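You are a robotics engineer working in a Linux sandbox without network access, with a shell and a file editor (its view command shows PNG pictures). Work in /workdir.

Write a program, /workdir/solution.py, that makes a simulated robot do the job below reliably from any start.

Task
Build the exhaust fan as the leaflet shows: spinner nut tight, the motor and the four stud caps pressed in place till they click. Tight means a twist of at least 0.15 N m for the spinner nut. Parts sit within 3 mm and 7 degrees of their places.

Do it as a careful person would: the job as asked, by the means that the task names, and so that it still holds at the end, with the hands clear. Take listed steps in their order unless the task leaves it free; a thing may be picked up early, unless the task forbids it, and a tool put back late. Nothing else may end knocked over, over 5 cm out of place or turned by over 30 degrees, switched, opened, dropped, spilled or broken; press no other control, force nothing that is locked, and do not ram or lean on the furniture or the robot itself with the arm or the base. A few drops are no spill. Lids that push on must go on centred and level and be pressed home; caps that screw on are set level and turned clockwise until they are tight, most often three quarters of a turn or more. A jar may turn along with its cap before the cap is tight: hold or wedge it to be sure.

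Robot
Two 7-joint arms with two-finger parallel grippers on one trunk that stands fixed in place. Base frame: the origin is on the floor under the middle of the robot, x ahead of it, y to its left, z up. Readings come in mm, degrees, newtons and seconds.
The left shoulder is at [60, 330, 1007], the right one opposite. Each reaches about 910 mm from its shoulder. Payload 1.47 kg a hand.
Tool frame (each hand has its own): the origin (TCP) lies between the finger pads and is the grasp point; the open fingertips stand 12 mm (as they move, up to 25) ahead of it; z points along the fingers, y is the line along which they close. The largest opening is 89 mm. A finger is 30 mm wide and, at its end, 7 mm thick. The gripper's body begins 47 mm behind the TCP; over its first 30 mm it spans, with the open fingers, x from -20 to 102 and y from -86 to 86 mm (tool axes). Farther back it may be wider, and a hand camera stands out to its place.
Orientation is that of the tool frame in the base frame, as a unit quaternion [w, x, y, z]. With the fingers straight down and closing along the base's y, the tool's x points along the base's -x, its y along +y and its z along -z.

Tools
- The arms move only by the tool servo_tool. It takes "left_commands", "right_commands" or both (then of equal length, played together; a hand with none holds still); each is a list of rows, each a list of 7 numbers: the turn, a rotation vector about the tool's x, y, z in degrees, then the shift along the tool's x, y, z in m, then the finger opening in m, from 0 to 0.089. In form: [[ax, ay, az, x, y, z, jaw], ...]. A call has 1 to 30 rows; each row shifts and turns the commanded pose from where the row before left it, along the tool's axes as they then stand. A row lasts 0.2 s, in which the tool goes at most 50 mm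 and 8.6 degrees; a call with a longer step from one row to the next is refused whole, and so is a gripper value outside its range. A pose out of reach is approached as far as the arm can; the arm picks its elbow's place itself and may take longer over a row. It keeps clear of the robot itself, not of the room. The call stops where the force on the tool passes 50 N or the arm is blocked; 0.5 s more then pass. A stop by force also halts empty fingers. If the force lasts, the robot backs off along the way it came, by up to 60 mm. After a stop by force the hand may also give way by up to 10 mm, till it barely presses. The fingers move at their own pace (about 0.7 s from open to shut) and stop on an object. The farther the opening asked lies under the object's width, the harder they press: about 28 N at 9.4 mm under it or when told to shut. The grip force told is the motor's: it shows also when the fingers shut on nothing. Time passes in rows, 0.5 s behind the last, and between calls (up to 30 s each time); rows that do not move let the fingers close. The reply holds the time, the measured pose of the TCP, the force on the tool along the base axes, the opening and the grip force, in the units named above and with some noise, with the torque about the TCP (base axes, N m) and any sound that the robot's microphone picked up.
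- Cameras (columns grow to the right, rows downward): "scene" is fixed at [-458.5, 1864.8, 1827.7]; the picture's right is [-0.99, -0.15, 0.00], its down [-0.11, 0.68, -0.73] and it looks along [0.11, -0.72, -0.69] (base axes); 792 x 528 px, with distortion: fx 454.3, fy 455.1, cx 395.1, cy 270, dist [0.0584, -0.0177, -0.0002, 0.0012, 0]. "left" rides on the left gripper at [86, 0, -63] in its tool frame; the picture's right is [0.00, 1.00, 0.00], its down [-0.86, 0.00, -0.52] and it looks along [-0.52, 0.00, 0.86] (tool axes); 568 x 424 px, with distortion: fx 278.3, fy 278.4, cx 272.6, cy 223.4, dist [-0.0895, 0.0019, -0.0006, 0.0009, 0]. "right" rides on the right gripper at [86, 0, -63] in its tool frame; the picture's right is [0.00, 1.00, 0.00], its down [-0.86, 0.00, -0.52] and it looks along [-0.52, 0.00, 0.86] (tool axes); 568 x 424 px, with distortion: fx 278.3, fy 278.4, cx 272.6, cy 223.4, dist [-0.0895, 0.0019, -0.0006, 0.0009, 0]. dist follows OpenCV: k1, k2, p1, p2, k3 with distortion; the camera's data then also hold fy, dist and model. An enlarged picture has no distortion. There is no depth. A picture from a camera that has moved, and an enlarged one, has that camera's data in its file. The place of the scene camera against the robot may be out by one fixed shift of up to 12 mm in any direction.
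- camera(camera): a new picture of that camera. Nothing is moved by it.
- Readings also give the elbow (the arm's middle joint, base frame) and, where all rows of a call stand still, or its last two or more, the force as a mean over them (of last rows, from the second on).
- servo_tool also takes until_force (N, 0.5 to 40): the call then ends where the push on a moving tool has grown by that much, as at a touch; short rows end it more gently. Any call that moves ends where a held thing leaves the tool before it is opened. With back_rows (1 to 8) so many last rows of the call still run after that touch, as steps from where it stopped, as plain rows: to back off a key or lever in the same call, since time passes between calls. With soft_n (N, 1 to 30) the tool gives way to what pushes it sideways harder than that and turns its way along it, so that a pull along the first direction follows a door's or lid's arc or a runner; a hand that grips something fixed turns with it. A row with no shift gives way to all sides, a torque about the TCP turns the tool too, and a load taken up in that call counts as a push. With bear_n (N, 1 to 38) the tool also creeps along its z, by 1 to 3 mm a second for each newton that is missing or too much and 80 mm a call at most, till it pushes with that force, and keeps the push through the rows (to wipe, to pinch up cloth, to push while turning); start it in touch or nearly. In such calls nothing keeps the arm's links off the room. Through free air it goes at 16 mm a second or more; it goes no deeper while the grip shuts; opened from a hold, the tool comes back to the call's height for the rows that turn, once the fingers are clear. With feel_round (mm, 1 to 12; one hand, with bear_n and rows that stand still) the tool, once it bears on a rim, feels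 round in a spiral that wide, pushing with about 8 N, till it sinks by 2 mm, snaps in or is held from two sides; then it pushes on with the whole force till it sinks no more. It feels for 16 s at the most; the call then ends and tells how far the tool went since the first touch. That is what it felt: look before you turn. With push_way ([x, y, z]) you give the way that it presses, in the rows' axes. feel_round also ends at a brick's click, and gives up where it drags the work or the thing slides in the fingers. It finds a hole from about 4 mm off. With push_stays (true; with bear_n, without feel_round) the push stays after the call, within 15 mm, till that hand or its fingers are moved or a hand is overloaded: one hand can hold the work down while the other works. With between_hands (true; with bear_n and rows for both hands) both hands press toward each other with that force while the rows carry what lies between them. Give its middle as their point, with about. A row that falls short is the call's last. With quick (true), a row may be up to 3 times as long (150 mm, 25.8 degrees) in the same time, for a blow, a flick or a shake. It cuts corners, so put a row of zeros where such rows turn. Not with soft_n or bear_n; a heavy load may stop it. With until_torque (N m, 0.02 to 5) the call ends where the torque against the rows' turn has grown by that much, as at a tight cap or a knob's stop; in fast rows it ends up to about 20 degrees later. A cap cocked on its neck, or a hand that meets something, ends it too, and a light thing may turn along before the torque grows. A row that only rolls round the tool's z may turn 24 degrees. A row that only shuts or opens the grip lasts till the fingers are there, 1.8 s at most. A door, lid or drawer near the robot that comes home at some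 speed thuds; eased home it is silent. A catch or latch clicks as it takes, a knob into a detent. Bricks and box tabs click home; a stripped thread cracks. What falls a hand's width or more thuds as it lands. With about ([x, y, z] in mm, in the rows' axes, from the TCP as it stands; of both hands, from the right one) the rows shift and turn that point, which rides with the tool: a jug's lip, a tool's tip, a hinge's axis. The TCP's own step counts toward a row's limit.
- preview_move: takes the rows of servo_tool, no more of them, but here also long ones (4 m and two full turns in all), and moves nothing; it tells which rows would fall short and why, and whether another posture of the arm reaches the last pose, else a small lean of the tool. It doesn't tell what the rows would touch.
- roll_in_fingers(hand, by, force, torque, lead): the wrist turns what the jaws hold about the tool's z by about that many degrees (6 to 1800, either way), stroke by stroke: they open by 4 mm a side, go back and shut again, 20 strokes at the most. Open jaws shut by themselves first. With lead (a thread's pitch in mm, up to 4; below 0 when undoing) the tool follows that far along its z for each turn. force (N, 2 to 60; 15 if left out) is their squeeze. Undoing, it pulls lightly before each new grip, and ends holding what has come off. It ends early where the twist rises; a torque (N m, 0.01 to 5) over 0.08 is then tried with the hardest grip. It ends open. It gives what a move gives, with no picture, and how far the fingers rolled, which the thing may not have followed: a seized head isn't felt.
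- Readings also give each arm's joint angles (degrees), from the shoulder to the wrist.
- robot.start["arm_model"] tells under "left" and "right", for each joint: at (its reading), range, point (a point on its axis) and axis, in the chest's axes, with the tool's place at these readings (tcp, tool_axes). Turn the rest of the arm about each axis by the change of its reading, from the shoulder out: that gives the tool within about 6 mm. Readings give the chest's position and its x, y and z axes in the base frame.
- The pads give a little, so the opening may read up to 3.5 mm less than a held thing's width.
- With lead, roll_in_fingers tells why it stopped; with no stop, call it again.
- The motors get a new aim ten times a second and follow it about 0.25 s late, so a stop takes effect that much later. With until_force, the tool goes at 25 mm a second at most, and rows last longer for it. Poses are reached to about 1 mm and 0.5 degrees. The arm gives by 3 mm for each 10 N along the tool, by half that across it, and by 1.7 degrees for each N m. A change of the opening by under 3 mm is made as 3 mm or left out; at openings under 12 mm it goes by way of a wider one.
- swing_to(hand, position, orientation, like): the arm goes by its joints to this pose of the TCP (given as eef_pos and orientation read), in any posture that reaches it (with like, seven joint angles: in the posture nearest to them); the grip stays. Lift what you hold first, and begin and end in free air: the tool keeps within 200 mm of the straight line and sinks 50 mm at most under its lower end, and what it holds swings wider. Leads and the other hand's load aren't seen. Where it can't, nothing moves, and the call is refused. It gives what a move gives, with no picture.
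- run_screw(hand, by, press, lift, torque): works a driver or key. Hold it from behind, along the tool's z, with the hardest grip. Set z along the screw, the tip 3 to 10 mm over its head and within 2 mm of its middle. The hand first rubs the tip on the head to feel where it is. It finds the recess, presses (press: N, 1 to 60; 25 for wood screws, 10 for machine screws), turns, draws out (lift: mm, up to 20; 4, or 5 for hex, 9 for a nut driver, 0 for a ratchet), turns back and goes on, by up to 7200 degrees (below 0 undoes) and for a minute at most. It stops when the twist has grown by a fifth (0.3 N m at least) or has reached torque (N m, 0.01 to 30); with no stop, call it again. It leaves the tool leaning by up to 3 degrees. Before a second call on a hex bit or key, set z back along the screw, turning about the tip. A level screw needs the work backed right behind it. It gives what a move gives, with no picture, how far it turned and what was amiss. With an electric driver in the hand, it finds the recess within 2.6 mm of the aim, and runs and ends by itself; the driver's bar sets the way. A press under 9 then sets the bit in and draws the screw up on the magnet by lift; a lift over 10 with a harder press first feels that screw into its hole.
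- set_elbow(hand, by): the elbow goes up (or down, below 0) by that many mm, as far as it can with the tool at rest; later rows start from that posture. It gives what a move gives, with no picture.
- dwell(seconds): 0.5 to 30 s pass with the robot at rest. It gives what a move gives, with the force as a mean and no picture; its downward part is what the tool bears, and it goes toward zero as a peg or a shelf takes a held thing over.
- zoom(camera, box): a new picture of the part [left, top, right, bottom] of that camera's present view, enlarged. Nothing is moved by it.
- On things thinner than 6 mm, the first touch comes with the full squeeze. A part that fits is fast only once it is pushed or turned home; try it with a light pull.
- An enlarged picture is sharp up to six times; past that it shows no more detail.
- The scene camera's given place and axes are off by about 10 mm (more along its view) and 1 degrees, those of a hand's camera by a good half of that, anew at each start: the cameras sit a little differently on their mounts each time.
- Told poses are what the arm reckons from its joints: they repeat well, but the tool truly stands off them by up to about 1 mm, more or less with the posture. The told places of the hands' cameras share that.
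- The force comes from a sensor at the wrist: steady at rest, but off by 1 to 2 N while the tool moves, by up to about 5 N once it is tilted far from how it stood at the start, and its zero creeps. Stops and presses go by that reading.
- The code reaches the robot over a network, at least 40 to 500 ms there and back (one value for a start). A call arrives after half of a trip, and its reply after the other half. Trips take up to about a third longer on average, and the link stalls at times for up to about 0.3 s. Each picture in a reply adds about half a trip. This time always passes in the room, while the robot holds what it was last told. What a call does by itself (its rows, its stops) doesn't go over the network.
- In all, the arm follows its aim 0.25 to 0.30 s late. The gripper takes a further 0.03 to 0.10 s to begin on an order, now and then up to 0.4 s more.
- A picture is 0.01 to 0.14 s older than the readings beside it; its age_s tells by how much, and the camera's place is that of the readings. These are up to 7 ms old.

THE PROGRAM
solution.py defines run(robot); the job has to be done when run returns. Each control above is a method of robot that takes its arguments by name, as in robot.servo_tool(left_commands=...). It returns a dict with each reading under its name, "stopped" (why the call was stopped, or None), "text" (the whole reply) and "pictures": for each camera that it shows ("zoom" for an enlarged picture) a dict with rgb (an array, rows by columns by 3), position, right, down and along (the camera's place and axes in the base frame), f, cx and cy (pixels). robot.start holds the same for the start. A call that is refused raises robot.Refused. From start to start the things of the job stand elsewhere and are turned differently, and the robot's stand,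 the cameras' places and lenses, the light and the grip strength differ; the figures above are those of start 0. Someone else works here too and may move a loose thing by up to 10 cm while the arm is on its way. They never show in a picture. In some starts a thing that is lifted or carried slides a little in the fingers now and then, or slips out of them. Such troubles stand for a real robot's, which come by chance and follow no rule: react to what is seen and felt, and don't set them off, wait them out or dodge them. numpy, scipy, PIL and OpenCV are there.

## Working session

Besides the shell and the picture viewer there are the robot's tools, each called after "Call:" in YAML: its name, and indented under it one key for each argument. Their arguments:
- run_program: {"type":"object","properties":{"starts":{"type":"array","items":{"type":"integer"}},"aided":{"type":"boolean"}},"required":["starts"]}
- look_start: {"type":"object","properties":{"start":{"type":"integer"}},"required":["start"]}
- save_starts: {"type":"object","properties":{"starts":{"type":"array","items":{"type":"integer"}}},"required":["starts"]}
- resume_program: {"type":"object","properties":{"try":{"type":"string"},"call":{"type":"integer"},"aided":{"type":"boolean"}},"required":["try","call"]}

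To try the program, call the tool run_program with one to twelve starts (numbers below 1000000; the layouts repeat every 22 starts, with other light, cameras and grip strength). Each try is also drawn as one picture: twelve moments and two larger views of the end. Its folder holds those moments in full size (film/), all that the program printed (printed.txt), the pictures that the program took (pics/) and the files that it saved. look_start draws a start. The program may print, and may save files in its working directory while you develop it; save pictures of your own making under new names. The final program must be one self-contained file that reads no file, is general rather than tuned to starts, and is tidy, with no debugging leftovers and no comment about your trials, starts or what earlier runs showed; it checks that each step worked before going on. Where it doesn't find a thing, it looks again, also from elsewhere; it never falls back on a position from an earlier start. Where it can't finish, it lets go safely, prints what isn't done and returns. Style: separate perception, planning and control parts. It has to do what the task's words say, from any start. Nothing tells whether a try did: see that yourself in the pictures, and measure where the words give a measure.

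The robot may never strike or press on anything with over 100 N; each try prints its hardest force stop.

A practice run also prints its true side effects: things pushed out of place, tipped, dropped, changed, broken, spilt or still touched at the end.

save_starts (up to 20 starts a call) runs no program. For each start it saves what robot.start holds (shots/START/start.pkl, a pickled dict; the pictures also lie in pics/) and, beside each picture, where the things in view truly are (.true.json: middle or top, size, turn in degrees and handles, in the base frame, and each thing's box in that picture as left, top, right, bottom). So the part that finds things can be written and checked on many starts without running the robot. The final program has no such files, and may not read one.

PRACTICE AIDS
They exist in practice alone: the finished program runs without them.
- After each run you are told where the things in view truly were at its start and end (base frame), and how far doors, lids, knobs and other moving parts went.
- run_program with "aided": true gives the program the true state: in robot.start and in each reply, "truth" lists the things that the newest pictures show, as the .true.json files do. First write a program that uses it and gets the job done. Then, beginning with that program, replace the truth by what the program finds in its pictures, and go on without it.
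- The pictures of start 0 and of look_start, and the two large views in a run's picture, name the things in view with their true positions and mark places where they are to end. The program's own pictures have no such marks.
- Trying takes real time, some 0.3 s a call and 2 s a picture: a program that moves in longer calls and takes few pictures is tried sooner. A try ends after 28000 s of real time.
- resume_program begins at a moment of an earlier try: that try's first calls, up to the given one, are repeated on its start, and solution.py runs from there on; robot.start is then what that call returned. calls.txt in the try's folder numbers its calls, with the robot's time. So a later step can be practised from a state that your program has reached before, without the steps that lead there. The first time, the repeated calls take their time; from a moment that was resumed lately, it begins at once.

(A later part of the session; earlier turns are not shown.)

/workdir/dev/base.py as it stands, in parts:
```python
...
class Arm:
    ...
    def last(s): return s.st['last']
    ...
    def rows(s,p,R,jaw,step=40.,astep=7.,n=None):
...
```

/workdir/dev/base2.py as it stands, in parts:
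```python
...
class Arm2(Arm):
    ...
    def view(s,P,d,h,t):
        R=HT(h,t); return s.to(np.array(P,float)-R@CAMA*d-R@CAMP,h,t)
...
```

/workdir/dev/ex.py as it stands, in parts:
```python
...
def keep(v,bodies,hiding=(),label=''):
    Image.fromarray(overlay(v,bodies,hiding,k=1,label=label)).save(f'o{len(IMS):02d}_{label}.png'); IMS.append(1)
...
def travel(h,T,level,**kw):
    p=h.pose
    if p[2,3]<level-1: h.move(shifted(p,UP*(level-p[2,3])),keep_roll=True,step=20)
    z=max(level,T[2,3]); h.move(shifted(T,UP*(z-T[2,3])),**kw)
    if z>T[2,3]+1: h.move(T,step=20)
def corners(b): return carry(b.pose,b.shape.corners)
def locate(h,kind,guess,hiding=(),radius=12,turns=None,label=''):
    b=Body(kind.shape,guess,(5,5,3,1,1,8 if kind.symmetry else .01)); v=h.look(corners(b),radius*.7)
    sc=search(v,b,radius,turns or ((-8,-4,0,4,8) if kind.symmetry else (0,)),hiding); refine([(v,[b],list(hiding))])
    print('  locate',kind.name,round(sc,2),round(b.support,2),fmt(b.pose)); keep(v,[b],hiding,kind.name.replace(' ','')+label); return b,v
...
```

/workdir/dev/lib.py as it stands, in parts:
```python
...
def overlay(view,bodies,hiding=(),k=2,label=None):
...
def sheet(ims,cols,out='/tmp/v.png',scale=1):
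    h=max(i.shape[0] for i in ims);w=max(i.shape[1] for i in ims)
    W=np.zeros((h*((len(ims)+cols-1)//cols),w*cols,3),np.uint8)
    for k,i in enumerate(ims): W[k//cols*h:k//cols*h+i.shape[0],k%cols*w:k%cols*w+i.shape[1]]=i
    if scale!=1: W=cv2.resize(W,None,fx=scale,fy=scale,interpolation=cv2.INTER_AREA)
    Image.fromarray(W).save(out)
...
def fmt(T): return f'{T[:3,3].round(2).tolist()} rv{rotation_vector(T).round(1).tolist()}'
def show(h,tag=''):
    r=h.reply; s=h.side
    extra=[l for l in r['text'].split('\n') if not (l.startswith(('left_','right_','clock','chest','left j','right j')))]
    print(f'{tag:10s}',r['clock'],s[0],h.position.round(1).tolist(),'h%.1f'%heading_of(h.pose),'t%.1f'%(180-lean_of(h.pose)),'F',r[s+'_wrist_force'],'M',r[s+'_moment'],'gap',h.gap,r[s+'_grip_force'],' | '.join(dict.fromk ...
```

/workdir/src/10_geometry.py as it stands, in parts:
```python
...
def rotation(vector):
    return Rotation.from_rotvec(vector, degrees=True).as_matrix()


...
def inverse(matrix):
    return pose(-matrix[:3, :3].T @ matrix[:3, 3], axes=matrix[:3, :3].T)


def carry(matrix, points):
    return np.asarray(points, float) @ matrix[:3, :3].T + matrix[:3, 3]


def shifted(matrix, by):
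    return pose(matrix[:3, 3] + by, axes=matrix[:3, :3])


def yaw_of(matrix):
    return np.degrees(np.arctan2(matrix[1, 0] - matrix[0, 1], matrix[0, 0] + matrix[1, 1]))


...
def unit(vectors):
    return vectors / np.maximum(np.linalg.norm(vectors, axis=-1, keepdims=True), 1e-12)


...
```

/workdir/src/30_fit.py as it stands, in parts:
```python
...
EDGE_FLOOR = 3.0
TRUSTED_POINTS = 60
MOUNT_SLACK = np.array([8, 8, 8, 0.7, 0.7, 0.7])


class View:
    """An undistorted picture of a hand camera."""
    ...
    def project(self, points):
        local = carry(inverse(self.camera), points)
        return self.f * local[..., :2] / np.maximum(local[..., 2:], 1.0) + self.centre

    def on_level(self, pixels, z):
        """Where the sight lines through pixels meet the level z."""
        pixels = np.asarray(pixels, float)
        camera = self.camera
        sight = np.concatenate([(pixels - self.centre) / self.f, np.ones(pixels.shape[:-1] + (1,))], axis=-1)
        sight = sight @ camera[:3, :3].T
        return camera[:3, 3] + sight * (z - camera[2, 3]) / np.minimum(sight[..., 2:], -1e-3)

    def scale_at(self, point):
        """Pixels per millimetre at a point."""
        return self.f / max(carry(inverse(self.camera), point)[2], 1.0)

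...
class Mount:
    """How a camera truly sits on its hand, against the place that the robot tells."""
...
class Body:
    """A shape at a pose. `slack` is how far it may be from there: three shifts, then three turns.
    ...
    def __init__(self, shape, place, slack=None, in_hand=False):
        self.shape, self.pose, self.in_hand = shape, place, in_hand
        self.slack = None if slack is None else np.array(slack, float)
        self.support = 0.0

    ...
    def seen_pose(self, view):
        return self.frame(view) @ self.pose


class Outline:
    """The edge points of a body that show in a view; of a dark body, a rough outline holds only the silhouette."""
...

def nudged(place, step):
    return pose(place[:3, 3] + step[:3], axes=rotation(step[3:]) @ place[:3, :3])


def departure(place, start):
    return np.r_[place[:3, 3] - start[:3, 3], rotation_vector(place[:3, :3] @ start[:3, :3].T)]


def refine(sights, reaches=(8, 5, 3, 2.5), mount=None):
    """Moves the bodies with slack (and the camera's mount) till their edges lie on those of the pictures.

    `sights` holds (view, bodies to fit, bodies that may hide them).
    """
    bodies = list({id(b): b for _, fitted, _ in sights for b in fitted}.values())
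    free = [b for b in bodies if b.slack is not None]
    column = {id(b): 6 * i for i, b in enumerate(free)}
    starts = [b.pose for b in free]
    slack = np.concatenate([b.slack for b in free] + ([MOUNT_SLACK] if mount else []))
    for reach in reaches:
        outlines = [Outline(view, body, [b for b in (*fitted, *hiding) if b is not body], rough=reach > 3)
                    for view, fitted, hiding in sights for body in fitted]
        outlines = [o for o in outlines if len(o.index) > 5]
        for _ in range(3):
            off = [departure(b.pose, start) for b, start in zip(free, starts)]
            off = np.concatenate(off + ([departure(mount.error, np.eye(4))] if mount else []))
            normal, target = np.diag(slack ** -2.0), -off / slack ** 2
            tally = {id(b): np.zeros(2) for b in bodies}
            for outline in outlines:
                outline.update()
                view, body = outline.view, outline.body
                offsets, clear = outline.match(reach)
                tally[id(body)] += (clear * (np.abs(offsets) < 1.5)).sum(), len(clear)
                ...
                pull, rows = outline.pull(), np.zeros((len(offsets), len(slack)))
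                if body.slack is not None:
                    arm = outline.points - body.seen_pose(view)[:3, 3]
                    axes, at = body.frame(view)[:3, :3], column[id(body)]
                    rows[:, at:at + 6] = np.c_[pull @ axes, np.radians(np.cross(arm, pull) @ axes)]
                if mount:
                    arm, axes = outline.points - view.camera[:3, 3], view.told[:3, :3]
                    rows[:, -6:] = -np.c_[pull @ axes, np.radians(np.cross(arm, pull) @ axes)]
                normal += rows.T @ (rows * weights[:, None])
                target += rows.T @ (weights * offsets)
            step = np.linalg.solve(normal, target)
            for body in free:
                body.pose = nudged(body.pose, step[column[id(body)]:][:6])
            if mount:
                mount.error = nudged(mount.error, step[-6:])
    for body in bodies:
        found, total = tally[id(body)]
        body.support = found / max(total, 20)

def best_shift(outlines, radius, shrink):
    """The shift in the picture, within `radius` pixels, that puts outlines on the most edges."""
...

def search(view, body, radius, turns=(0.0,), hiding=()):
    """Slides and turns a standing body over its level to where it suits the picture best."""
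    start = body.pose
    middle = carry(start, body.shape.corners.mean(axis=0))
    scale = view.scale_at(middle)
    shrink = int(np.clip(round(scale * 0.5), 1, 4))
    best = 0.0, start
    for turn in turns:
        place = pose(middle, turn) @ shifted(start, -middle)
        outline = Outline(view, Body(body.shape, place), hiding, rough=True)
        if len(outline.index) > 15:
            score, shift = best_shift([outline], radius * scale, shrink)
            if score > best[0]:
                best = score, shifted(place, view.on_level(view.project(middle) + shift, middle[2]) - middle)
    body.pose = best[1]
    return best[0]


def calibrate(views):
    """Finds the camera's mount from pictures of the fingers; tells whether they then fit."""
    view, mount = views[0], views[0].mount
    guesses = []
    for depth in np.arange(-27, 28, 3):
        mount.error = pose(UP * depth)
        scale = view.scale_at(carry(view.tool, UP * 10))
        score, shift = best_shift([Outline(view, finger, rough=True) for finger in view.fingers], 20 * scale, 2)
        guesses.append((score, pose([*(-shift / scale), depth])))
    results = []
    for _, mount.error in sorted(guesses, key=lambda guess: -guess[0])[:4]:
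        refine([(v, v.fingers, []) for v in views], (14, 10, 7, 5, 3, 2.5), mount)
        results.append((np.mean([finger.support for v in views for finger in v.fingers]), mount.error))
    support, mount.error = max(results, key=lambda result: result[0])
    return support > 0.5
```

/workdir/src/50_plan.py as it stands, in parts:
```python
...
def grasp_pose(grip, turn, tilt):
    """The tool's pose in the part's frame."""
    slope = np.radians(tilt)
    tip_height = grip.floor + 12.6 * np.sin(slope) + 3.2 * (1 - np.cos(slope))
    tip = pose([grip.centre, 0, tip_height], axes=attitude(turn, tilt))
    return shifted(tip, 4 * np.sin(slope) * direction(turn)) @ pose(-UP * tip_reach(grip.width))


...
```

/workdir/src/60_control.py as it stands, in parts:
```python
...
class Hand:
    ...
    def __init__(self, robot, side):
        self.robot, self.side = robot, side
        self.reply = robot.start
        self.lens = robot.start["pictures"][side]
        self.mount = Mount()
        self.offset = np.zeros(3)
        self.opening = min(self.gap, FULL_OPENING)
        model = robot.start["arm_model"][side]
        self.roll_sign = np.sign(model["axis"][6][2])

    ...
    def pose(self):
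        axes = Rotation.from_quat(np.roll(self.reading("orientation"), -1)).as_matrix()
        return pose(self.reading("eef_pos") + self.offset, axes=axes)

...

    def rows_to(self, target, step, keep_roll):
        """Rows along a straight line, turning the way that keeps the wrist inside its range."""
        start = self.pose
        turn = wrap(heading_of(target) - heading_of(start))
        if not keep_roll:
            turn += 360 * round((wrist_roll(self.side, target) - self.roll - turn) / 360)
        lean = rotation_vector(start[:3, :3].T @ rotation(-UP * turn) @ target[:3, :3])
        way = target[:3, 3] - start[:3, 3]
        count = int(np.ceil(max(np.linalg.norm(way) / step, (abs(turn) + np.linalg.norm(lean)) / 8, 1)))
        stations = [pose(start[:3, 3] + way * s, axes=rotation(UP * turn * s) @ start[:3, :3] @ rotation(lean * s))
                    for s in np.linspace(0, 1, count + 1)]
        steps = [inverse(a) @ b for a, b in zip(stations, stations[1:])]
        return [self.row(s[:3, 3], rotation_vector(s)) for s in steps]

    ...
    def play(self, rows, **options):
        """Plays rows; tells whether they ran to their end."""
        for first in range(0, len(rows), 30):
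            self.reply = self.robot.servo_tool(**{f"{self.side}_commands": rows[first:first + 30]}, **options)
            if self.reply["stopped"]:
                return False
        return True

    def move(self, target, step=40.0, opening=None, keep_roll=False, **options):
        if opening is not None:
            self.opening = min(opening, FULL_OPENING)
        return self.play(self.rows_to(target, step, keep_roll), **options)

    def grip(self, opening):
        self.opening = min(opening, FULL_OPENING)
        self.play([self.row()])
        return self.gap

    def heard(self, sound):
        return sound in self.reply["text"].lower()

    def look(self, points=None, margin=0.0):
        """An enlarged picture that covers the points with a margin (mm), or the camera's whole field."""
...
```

```bash
cd /workdir; python3 - <<'E'
s=open('/workdir/src/30_fit.py').read()
a=s.index('def search'); b=s.index('def calibrate')
s=s[:a]+'''def slid(view, place, middle, shift):
    """A pose slid in its own plane so that its point `middle` moves by `shift` in the picture."""
    eye, normal = view.camera[:3, 3], place[:3, 2]
    sight = view.sight(view.project(middle) + shift)
    return shifted(place, eye + sight * ((middle - eye) @ normal) / (sight @ normal) - middle)


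def register(view, body, radius, variants=(np.eye(4),), hiding=(), tries=3):
    """Fits a body that may lie up to `radius` from its pose, starting from each variant of that pose."""
    frame, start = body.frame(view), body.seen_pose(view)
    centre = body.shape.corners.mean(axis=0)
    scale = view.scale_at(carry(start, centre))
    guesses = []
    for variant in variants:
        place = start @ pose(centre) @ variant @ pose(-centre)
        outline = Outline(view, Body(body.shape, place), hiding, rough=True)
        if len(outline.index) > 15:
            score, shift = best_shift([outline], radius * scale, int(np.clip(round(scale / 2), 1, 4)))
            guesses.append((score, inverse(frame) @ slid(view, place, carry(place, centre), shift)))
    results = [(0.0, body.pose)]
    for _, body.pose in sorted(guesses, key=lambda guess: -guess[0])[:tries]:
        refine([(view, [body], hiding)])
        results.append((body.support, body.pose))
    body.support, body.pose = max(results, key=lambda result: result[0])
    return body


def variations(turns=(0,), lifts=(0,), pitches=(0,), axis=(0, 1, 0)):
    return [pose(UP * lift, axes=rotation(np.multiply(axis, pitch)) @ rotation(UP * turn))
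            for turn in turns for lift in lifts for pitch in pitches]


'''+s[b:]
s=s.replace('''    def on_level(self, pixels, z):
        """Where the sight lines through pixels meet the level z."""
        pixels = np.asarray(pixels, float)
        camera = self.camera
        sight = np.concatenate([(pixels - self.centre) / self.f, np.ones(pixels.shape[:-1] + (1,))], axis=-1)
        sight = sight @ camera[:3, :3].T
        return camera[:3, 3] + sight * (z - camera[2, 3]) / np.minimum(sight[..., 2:], -1e-3)
''','''    def sight(self, pixels):
        slopes = (np.asarray(pixels, float) - self.centre) / self.f
        return np.concatenate([slopes, np.ones(slopes.shape[:-1] + (1,))], axis=-1) @ self.camera[:3, :3].T

    def on_level(self, pixels, z):
        """Where the sight lines through pixels meet the level z."""
        eye, sight = self.camera[:3, 3], self.sight(pixels)
        return eye + sight * (z - eye[2]) / np.minimum(sight[..., 2:], -1e-3)
''')
s=s.replace("        self.shape, self.pose, self.in_hand = shape, place, in_hand\n","        self.shape, self.pose, self.prior, self.in_hand = shape, place, place, in_hand\n")
s=s.replace("    starts = [b.pose for b in free]\n","").replace("off = [departure(b.pose, start) for b, start in zip(free, starts)]","off = [departure(b.pose, b.prior) for b in free]")
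s=s.replace('''                normal += rows.T @ (rows * weights[:, None])
                target += rows.T @ (weights * offsets)
''','''                swell = outline.swell()
                shared = rows.T @ (weights * swell) / (weights @ swell ** 2 + 1)
                normal += rows.T @ (rows * weights[:, None]) - np.outer(shared, rows.T @ (weights * swell))
                target += rows.T @ (weights * offsets) - shared * (weights * swell @ offsets)
''')
s=s.replace('''

def nudged(''','''
    def swell(self):
        """How far each pixel goes along its normal when blur and glare make the body look larger."""
        outward = unit(self.pixels - self.pixels.mean(axis=0))
        return (outward * self.normals).sum(axis=1) * SWELL * self.view.scale_at(self.points.mean(axis=0))


def nudged(''')
s=s.replace("TRUSTED_POINTS = 60\n","TRUSTED_POINTS = 60\nSWELL = 0.06\n")
open('/workdir/src/30_fit.py','w').write(s)
s=open('/workdir/src/60_control.py').read()
s=s.replace('''    def rows_to(self, target, step, keep_roll):
        """Rows along a straight line, turning the way that keeps the wrist inside its range."""
        start = self.pose
''','''    def rows_to(self, start, target, step, keep_roll):
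        """Rows along a straight line, turning the way that keeps the wrist inside its range."""
''')
s=s.replace('''    def move(self, target, step=40.0, opening=None, keep_roll=False, **options):
        if opening is not None:
            self.opening = min(opening, FULL_OPENING)
        return self.play(self.rows_to(target, step, keep_roll), **options)
''','''    def move(self, target, step=40.0, opening=None, keep_roll=False, guard=None):
        """Goes to a pose; with `guard` (N), no farther than to a touch of that force."""
        if opening is not None:
            self.opening = min(opening, FULL_OPENING)
        start = self.pose if self.strained_aim is None else self.strained_aim
        done = self.play(self.rows_to(start, target, step, keep_roll), **({"until_force": guard} if guard else {}))
        short = np.linalg.norm(self.position - target[:3, 3]) > 1.5
        self.strained_aim = target if guard and done and short else None
        return done and not short

    def lift(self, height, step=10.0):
        return self.move(shifted(self.pose, UP * height), step, keep_roll=True)

    def press(self, force):
        """Presses straight down with a force and lets up again; tells whether something clicked.

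        The arm gives way about its shoulder, so the aim swings about the shoulder too.
        """
        start, shoulder = self.pose, SHOULDERS[self.side]
        outward = start[:3, 3] - shoulder
        axis = unit(np.cross(UP, outward))
        depth = 6 + 1.4 * force
        swing = pose(shoulder, axes=rotation(axis * np.degrees(depth / np.linalg.norm(outward)))) @ pose(-shoulder)
        aim = swing @ start
        done = self.play(self.rows_to(self.pose if self.strained_aim is None else self.strained_aim, aim, 2.2, True),
                         **({"until_force": force} if force <= 40 else {}))
        self.strained_aim = aim if done else None
        return self.heard("snap") or self.heard("click")
''')
s=s.replace("        self.offset = np.zeros(3)\n","        self.offset = np.zeros(3)\n        self.strained_aim = None\n")
open('/workdir/src/60_control.py','w').write(s)
s=open('/workdir/dev/ex.py').read()
a=s.index('def locate')
s=s[:a]+'''def locate(h,kind,guess,hiding=(),radius=12,turns=None,lifts=(-5,-2.5,0,2.5,5),label='',slack=None):
    b=Body(kind.shape,guess,slack or (radius,radius,3,1,1,8 if kind.symmetry else .01)); v=h.look(corners(b),radius*.7)
    register(v,b,radius,variations(turns or ((-6,-3,0,3,6) if kind.symmetry else (0,)),lifts),hiding)
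    print('  locate',kind.name,round(b.support,2),fmt(b.pose)); keep(v,[b],hiding,kind.name.replace(' ','')+label); return b,v
def pick(h,kind,guess,grip,turn,tilt,level=880,extra=12):
    G=grasp_pose(grip,turn,tilt)
    up=lambda P: pose(P[:3,3],yaw_of(P))
    travel(h,shifted(up(guess)@G,UP*(kind.height-grip.floor+50)),level,opening=max(70,grip.width+extra))
    b,v1=locate(h,kind,guess)
    h.move(shifted(up(b.pose)@G,UP*(kind.height-grip.floor+6)),step=20,opening=grip.width+extra)
    v2=h.look(corners(b),4); c=Body(kind.shape,b.pose,(2,2,2,1,1,3 if kind.symmetry else .01)); refine([(v2,[c],[])]); print('  second',round(c.support,2),departure(c.pose,b.pose).round(2))
    refine([(v1,[b],[]),(v2,[b],[])],(5,3,2.5)); print('  joint',round(b.support,2),fmt(b.pose)); keep(v2,[b],(),'second')
    T=up(b.pose)@G
    h.move(T,step=5,guard=8); print('  err',departure(h.pose,T).round(2)); h.grip(0); show(h,'gripped')
    return inverse(h.pose)@b.pose
def inhand(h,kind,hold,label='held',slack=(1,.5,2,2,4,2),hiding=()):
    b=Body(kind.shape,hold,slack,in_hand=True)
    v=h.look(carry(h.pose@hold,kind.shape.corners),4); register(v,b,4,variations(lifts=(-4,-2,0,2),pitches=(-4,0,4),axis=hold[1,:3]),hiding)
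    print('  held',round(b.support,2),departure(b.pose,hold).round(2),'off',h.offset.round(2)); keep(v,[b],hiding,label); return b
def put(h,kind,hold,where,grip,level=850):
    T=where@inverse(hold)
    h.lift(25); travel(h,shifted(T,UP*15),level,step=25); hold=inhand(h,kind,hold).pose; T=where@inverse(hold)
    h.move(shifted(T,-UP*1),step=4,guard=10); show(h,'set'); P=h.pose@hold; print('  put',fmt(P)); h.grip(grip.width+14); h.lift(kind.height+15,15); return P
def approach(h,T,entry):
    for dz in (entry+6,entry+2):
        h.move(shifted(T,UP*dz),step=4); print('  err',departure(h.pose,shifted(T,UP*dz)).round(2))
'''
open('/workdir/dev/ex.py','w').write(s)
E
cat > dev/t3.py <<'E'
from ex import *
L=pickle.load(open('/workdir/runs/011_start0/rec.pkl','rb')); d=pickle.load(open('/workdir/runs/011_start0/state.pkl','rb'))
V=[]
for n,kw,r in L:
    if n=='zoom':
        M=Mount(); M.error=d['m'][kw['camera']=='right']; V.append(View(r['pictures']['zoom'],M,last[kw['camera']+'_finger_gap']))
    else: last=r
ims=[]
for i in (9,10):
  for z in (745.6,740,736):
    t=time.time(); b=Body(MOTOR.shape,pose([530.4,61.2,z]),(12,12,3,1,1,8)); register(V[i],b,12,variations((-6,-3,0,3,6),(-5,-2.5,0,2.5,5))); print(round(b.support,2),fmt(b.pose),round(time.time()-t,2))
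  ims.append(overlay(V[i],[b],k=1))
hold=inverse(grasp_pose(MOTOR.grips[0],0,30)); b=Body(MOTOR.shape,hold,(1,.5,2,2,4,2),True)
register(V[8],b,4,variations(lifts=(-4,-2,0,2),pitches=(-4,0,4),axis=hold[1,:3])); print(b.support,departure(b.pose,hold).round(2)); ims.append(overlay(V[8],[b],k=1))
sheet(ims,3)
E
cd dev; python3 t3.py
```

```text
0.85 [527.98, 61.6, 739.95] rv[-0.1, 0.0, 0.1] 0.4
0.85 [527.79, 61.59, 739.59] rv[-0.1, 0.1, -0.0] 0.42
0.85 [527.72, 61.58, 739.46] rv[-0.1, 0.1, -0.0] 0.41
0.85 [527.97, 61.65, 739.84] rv[-0.1, 0.1, -0.1] 0.54
0.85 [527.9, 61.64, 739.72] rv[-0.1, 0.1, -0.1] 0.54
0.85 [527.86, 61.64, 739.64] rv[-0.1, 0.1, -0.1] 0.57
0.40838692680237787 [-1.57 -0.96  3.21  0.47 -3.96  0.61]
```

```bash
cd /workdir; ls; wc -l src/* dev/*; cat src/00_head.py src/10_geometry.py src/15_robot.py src/20_shapes.py
```

```text
dev
pics
runs
shots
solution.py
src
start0
summ.py
     15 src/00_head.py
     62 src/10_geometry.py
     24 src/15_robot.py
     96 src/20_shapes.py
    104 src/25_parts.py
    297 src/30_fit.py
     46 src/50_plan.py
    122 src/60_control.py
      0 dev/__pycache__
     78 dev/base.py
     34 dev/base2.py
     40 dev/cal0.py
     55 dev/ex.py
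      3 dev/fitL.pkl
     17 dev/fitL.py
      2 dev/fitL2.pkl
     23 dev/fitL2.py
     25 dev/fitP.py
      5 dev/fitR.pkl
     16 dev/fitR.py
      3 dev/fitR2.pkl
     15 dev/fitR2.py
     48 dev/fitgeo.py
     37 dev/lib.py
     54 dev/models0.py
     11 dev/mont.py
     14 dev/t1.py
      9 dev/t2.py
      7 dev/t2b.py
     15 dev/t3.py
     24 dev/vis.py
   1301 total
"""Builds the exhaust fan of the leaflet with a two-armed robot.

The right hand fetches what the left cannot reach; the left hand fits the motor, hub,
five vanes, spinner nut, guard and four caps, in that order. Every pose is measured by
fitting a model of the part to enlarged pictures of the hand cameras, which are first
calibrated on the robot's own fingers and on the fan frame.

Units: millimetres, degrees, newtons. Poses are 4 x 4 matrices in the base frame.
"""
from dataclasses import dataclass

import cv2
import numpy as np
from scipy.spatial.transform import Rotation


# ======================================================================================
# Geometry
# ======================================================================================

UP = np.array([0.0, 0.0, 1.0])


def pose(position=(0, 0, 0), yaw=0.0, axes=None):
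    matrix = np.eye(4)
    matrix[:3, :3] = rotation(UP * yaw) if axes is None else axes
    matrix[:3, 3] = position
    return matrix


def rotation(vector):
    return Rotation.from_rotvec(vector, degrees=True).as_matrix()


def rotation_vector(matrix):
    return Rotation.from_matrix(matrix[:3, :3]).as_rotvec(degrees=True)


def inverse(matrix):
    return pose(-matrix[:3, :3].T @ matrix[:3, 3], axes=matrix[:3, :3].T)


def carry(matrix, points):
    return np.asarray(points, float) @ matrix[:3, :3].T + matrix[:3, 3]


def shifted(matrix, by):
    return pose(matrix[:3, 3] + by, axes=matrix[:3, :3])


def yaw_of(matrix):
    return np.degrees(np.arctan2(matrix[1, 0] - matrix[0, 1], matrix[0, 0] + matrix[1, 1]))


def lean_of(matrix):
    return np.degrees(np.arccos(np.clip(matrix[2, 2], -1, 1)))


def wrap(angle, period=360.0):
    return (angle + period / 2) % period - period / 2


def direction(angle):
    return np.array([np.cos(np.radians(angle)), np.sin(np.radians(angle)), 0.0])


def bearing(vector):
    return np.degrees(np.arctan2(vector[1], vector[0]))


def unit(vectors):
    return vectors / np.maximum(np.linalg.norm(vectors, axis=-1, keepdims=True), 1e-12)


def flat_distance(a, b):
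    return float(np.hypot(a[0] - b[0], a[1] - b[1]))



# ======================================================================================
# The robot's build
# ======================================================================================

SHOULDERS = {"left": np.array([60.0, 330.0, 1007.0]), "right": np.array([60.0, -330.0, 1007.0])}
FULL_OPENING = 89.0
CAMERA_PITCH = 31.12
CAMERA_IN_TOOL = pose([86, 0, -63], axes=rotation([0, -CAMERA_PITCH, 0]) @ rotation([0, 0, 90]))


def tip_reach(opening):
    """How far the fingertips stand ahead of the TCP; they swing on 55 mm links."""
    return np.sqrt(55 ** 2 - (opening / 2 - 9) ** 2) - 30


def attitude(heading, tilt=0.0):
    """Tool axes with the camera's side toward `heading` and the fingers tilted that way from straight down."""
    return rotation(UP * heading) @ rotation([0, -tilt, 0]) @ np.diag([1.0, -1.0, -1.0])


def heading_of(tool):
    return bearing(tool[:3, 1]) + 90

# ======================================================================================
# Perception: shapes
# ======================================================================================

class Loft:
    """A surface through rings of points, each counter-clockwise; it rises outside and sinks inside."""

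    def __init__(self, rings, bottom=True, top=True):
        rings = np.asarray(rings, float)
        after = np.roll(rings, -1, axis=1)
        a, b, c, d = rings[:-1], after[:-1], after[1:], rings[1:]
        facing = unit(np.cross(c - a, d - b))
        triangles = [np.stack(t, axis=2).reshape(-1, 3, 3) for t in ((a, b, c), (a, c, d))]
        ends = []
        for ring, following, closed, sign, band in ((rings[0], after[0], bottom, -1, facing[0]),
                                                    (rings[-1], after[-1], top, 1, facing[-1])):
            middle = np.broadcast_to(ring.mean(axis=0), ring.shape)
            normal = sign * unit(np.cross(ring - middle, following - middle).sum(axis=0))
            ends.append(np.broadcast_to(normal, ring.shape) if closed else band)
            if closed:
                triangles.append(np.stack([middle, ring, following], axis=1))
        bands = np.concatenate([ends[0][None], facing, ends[1][None]])
        self.triangles = np.concatenate(triangles)
        self.edges = np.concatenate([
            np.stack([rings, after, bands[:-1], bands[1:]], axis=2).reshape(-1, 4, 3),
            np.stack([a, d, np.roll(facing, 1, axis=1), facing], axis=2).reshape(-1, 4, 3)])

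    def placed(self, matrix):
        self.triangles = carry(matrix, self.triangles)
        self.edges = np.concatenate([carry(matrix, self.edges[:, :2]),
                                     self.edges[:, 2:] @ matrix[:3, :3].T], axis=1)
        return self


class Shape:
    """Triangles that hide things, and points along the edges that can show in a picture.

    `blanks` are rough surfaces that hide and take up room but whose edges are not looked for.
    """

    def __init__(self, lofts, spacing=1.0, blanks=(), dark=False):
        self.dark = dark
        self.triangles = np.concatenate([loft.triangles for loft in (*lofts, *blanks)])
        self.edges = np.concatenate([loft.edges for loft in lofts])
        start, end, first, second = self.edges.transpose(1, 0, 2)
        length = np.linalg.norm(end - start, axis=1)
        counts = np.diff(np.floor(np.r_[0, np.cumsum(length)] / spacing + 0.5)).astype(int)
        self.edge = np.repeat(np.arange(len(counts)), counts)
        self.share = np.concatenate([(np.arange(n) + 0.5) / n for n in counts if n])
        self.points = (start[self.edge] + (end - start)[self.edge] * self.share[:, None])
        self.tangents = unit(end - start)[self.edge]
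        self.faces = first[self.edge], second[self.edge]
        self.sharp = (first * second).sum(axis=1)[self.edge] < np.cos(np.radians(33))
        corners = self.triangles.reshape(-1, 3)
        self.corners = np.unique(corners.round(1), axis=0)

    def shown(self, eye):
        """Indices of the edge points that lie on an outline or a crease as seen from `eye`."""
        first, second = (((eye - self.points) * normal).sum(axis=1) > 0 for normal in self.faces)
        return np.flatnonzero((first != second) | (self.sharp & first))

    def hides(self, eye, points):
        """Whether the shape stands between `eye` and each of the points."""
        a, b, c = (self.triangles - eye).transpose(1, 0, 2).astype(np.float32)
        sight = (points - eye).astype(np.float32)
        sides = [sight @ np.cross(p, q).T for p, q in ((a, b), (b, c), (c, a))]
        volume = (a * np.cross(b, c)).sum(axis=1)
        sides = [side * np.sign(volume) for side in sides]
        short = 1 - 0.4 / np.linalg.norm(sight, axis=1, keepdims=True)
        inside = (sides[0] > 0) & (sides[1] > 0) & (sides[2] > 0)
        return (inside & (np.abs(volume) < sum(sides) * short)).any(axis=1)


def circle(radius, z, sides=36, turn=0.0):
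    angles = np.radians(turn + np.arange(sides) * 360 / sides)
    return np.c_[radius * np.cos(angles), radius * np.sin(angles), np.full(sides, z)]


def oblong(half_x, half_y, z, corner=0.0):
    signs = ((1, 1), (-1, 1), (-1, -1), (1, -1))
    if not corner:
        return np.array([[sx * half_x, sy * half_y, z] for sx, sy in signs])
    return np.array([[sx * (half_x - corner), sy * (half_y - corner), z] + corner * direction(90 * i + step)
                     for i, (sx, sy) in enumerate(signs) for step in (0, 22.5, 45, 67.5, 90)])


def turned(profile, sides=36, turn=0.0, **ends):
    """A body of revolution from (radius, height) pairs."""
    return Loft([circle(radius, z, sides, turn) for radius, z in profile], **ends)


def boxed(profile, corner=0.0, **ends):
    """A square-cut body from (half length, half width, height) triples."""
    return Loft([oblong(x, y, z, corner) for x, y, z in profile], **ends)
wc: dev/__pycache__: Is a directory
```

```bash
cd /workdir; cat src/25_parts.py src/50_plan.py
```

```text
def finger_shape():
    """One finger, with its origin in the middle of the gripping face's tip."""
    upright = pose(axes=rotation([-90, 0, 0]))

    def slab(half_width, corner, tip, length, inner, outer):
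        faces = [(half_width, length / 2, inner), (half_width, length / 2, outer)]
        return boxed(faces, corner).placed(pose([0, 0, tip - length / 2]) @ upright)

    return Shape([slab(14.6, 2.9, -1.05, 37.3, 0, 2), slab(15.8, 3.2, -0.2, 39.4, 2, 6.9),
                  slab(7.8, 5.0, -8.35, 45, 6.9, 13.85)], 0.7, dark=True,
                 blanks=[slab(15, 0, -39, 60, 3, 26), slab(12, 0, -50, 50, 26, 45)])


def frame_shape():
    open_ends = dict(bottom=False, top=False)
    lofts = [boxed([(96, 96, 1), (98, 98, 1), (98, 98, 26), (81, 81, 26)], 10, **open_ends),
             turned([(79.5, 43.75), (77.2, 43.75), (77.2, 0.5)], 48, **open_ends),
             boxed([(29.95, 29.95, 4), (29.95, 29.95, 12), (27.8, 27.8, 12), (26.3, 26.3, 10.3), (26.3, 26.3, 4)],
                   bottom=False)]
    for turn in (0, 90, 180, 270):
        lofts.append(turned([(3, 26), (3, 36.6), (0.8, 39)], 16).placed(pose(yaw=turn) @ pose([77, 77, 0])))
        lofts.append(boxed([(24, 7.95, 0.5), (24, 7.95, 3.55)]).placed(pose(yaw=turn) @ pose([54, 0, 0])))
    return Shape(lofts, 1.5, blanks=[turned([(80.2, 26), (80.2, 43.6), (79.5, 43.6)], 24, **open_ends)])


def motor_shape():
    return Shape([boxed([(26, 26, 0), (26, 26, 18.5), (24.5, 24.5, 20)]),
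                  turned([(22, 20), (22, 22.5), (20.5, 24)]), turned([(6, 24), (6, 25)], 16),
                  turned([(2.95, 25), (2.95, 55), (2, 56)], 16)], 0.8)


def hub_shape():
    tabs = [boxed([(4, 1.72, 4), (4, 1.72, 15.15), (2.93, 0.63, 16.3)]).placed(pose(yaw=turn) @ pose([20, 0, 0]))
            for turn in range(0, 360, 72)]
    return Shape([turned([(28, 0.6), (28, 4)], 48),
                  turned([(8, 4), (8, 22), (3.25, 22), (3.25, 4)], 24, top=False), *tabs], 0.6)


def vane_shape():
    high = np.array([(7, 5, 13.8), (13.75, 7.9, 15.45), (25.65, 17.85, 17.85), (39.9, 25, 18),
                     (48.15, 23, 17.25), (52.15, 15.05, 14.7), (54, 7.1, 12.2)])
    low = high * [1, -1, -1] + UP * 19.8
    return Shape([boxed([(4.17, 1.89, 0), (7.5, 5.3, 0), (7.5, 5.3, 18), (4.17, 1.89, 18), (4.17, 1.89, 0)],
                        bottom=False, top=False),
                  Loft([[a, b, b - UP * 1.75, a - UP * 1.75] for a, b in zip(high, low)], bottom=False)], 0.6)


def nut_shape():
    return Shape([turned([(24, 0.1), (24, 3.55)], 48), turned([(13.65, 3.55), (13.65, 15.9), (11.6, 18)])],
                 0.7, dark=True)


def guard_shape():
    lofts = [turned([(19, 47), (19, 49)]), turned([(14, 49), (14, 61.8), (12, 64)])]
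    for turn in (45, 135, 225, 315):
        lofts.append(boxed([(17.15, 8.4, 0), (17.15, 8.4, 0.8)], 4.7).placed(pose(yaw=turn) @ pose([100.9, 0, 0])))
        lofts.append(turned([(3.62, 0.82), (3.6, 0.82), (3.6, 0.81)], 20, bottom=False, top=False)
                     .placed(pose(yaw=turn) @ pose([108.9, 0, 0])))
    return Shape(lofts, 0.8, blanks=[turned([(86, 0), (86, 24), (79, 39), (47, 46), (19, 46.5)], 24, bottom=False)])


def cap_shape():
    return Shape([turned([(8, 0), (8, 12), (6, 15)])], 0.4, dark=True)


@dataclass(frozen=True)
class Grip:
    """A way to hold a part, in the part's frame."""

    width: float
    floor: float                # the height of the fingers' lowest point
    turns: tuple = (0,)         # headings of the tool
    centre: float = 0.0         # where the fingertips stand along the part's x
    tilts: tuple = (0, 45)


@dataclass(frozen=True, eq=False)
class Kind:
    name: str
    shape: Shape
    symmetry: int               # the turn after which it looks the same; 0 if it is round
    grips: tuple = ()

    @property
    def height(self):
        return self.shape.corners[:, 2].max()

    @property
    def alike(self):
        """Turns about its axis that change nothing."""
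        return [pose(yaw=turn) for turn in range(0, 360, self.symmetry or 15)]


FINGER = finger_shape()
FRAME = Kind("frame", frame_shape(), 90)
MOTOR = Kind("motor", motor_shape(), 90, (Grip(52, 3), Grip(52, 9.5)))
HUB = Kind("hub", hub_shape(), 72, (Grip(44.4, 6, (90, 270), 1.8, (0, 10)), Grip(46.7, 5.5, (0, 180), 5.8)))
VANE = Kind("vane", vane_shape(), 360, tuple(Grip(10.6, floor, (0, 180), centre)
                                             for floor in (3, 11) for centre in (-9.5, -13, -16.5)))
NUT = Kind("spinner nut", nut_shape(), 0, (Grip(27, 5.5),))
GUARD = Kind("guard", guard_shape(), 90, (Grip(28, 51, (-30, -15, 0, 15, 30), tilts=(0, 30)),))
CAP = Kind("stud cap", cap_shape(), 0, (Grip(16, 4), Grip(16, 9, tilts=(0, 10))))


# ======================================================================================
# Planning
# ======================================================================================

def wrist_roll(side, tool):
    """How far the wrist has to roll from the middle of its range."""
    return wrap(heading_of(tool) - bearing(tool[:3, 3] - SHOULDERS[side]))


def stretch(side, tool):
    """The distance from shoulder to wrist that a tool pose asks for."""
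    x, y, z = carry(inverse(tool), SHOULDERS[side])
    return np.hypot(np.hypot(x, y) - 76, z + 247)


def viewpoint(point, distance, heading, tilt):
    """The tool pose from which the camera looks straight at a point."""
    axes = attitude(heading, tilt)
    return pose(point - axes @ carry(CAMERA_IN_TOOL, UP * distance), axes=axes)


def grasp_pose(grip, turn, tilt):
    """The tool's pose in the part's frame."""
    slope = np.radians(tilt)
    tip_height = grip.floor + 12.6 * np.sin(slope) + 3.2 * (1 - np.cos(slope))
    tip = pose([grip.centre, 0, tip_height], axes=attitude(turn, tilt))
    return shifted(tip, 4 * np.sin(slope) * direction(turn)) @ pose(-UP * tip_reach(grip.width))


def clearance(tool, shut, opened, points):
    """How far points stay from the gripper while its fingers go between two openings."""
    if not len(points):
        return np.inf
    x, y, z = carry(inverse(tool), points).T
    side, back = np.abs(y), z - max(tip_reach(shut), tip_reach(opened))
    gaps = [np.maximum.reduce([np.abs(x) - half_width, shut / 2 - side, side - opened / 2 - thickness, back + start])
            for half_width, thickness, start in ((15.8, 7, 0), (7.8, 14, 8), (16, 30, 38))]
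    gaps += [np.maximum.reduce([x - 110, rear - x, side - 86, z + start]) for rear, start in ((-20, 47), (-55, 77))]
    return float(np.min(gaps))


def surface_points(bodies):
    clouds = [carry(body.pose, np.vstack([body.shape.points[::4], body.shape.corners])) for body in bodies]
    return np.vstack([np.zeros((0, 3)), *clouds])
```

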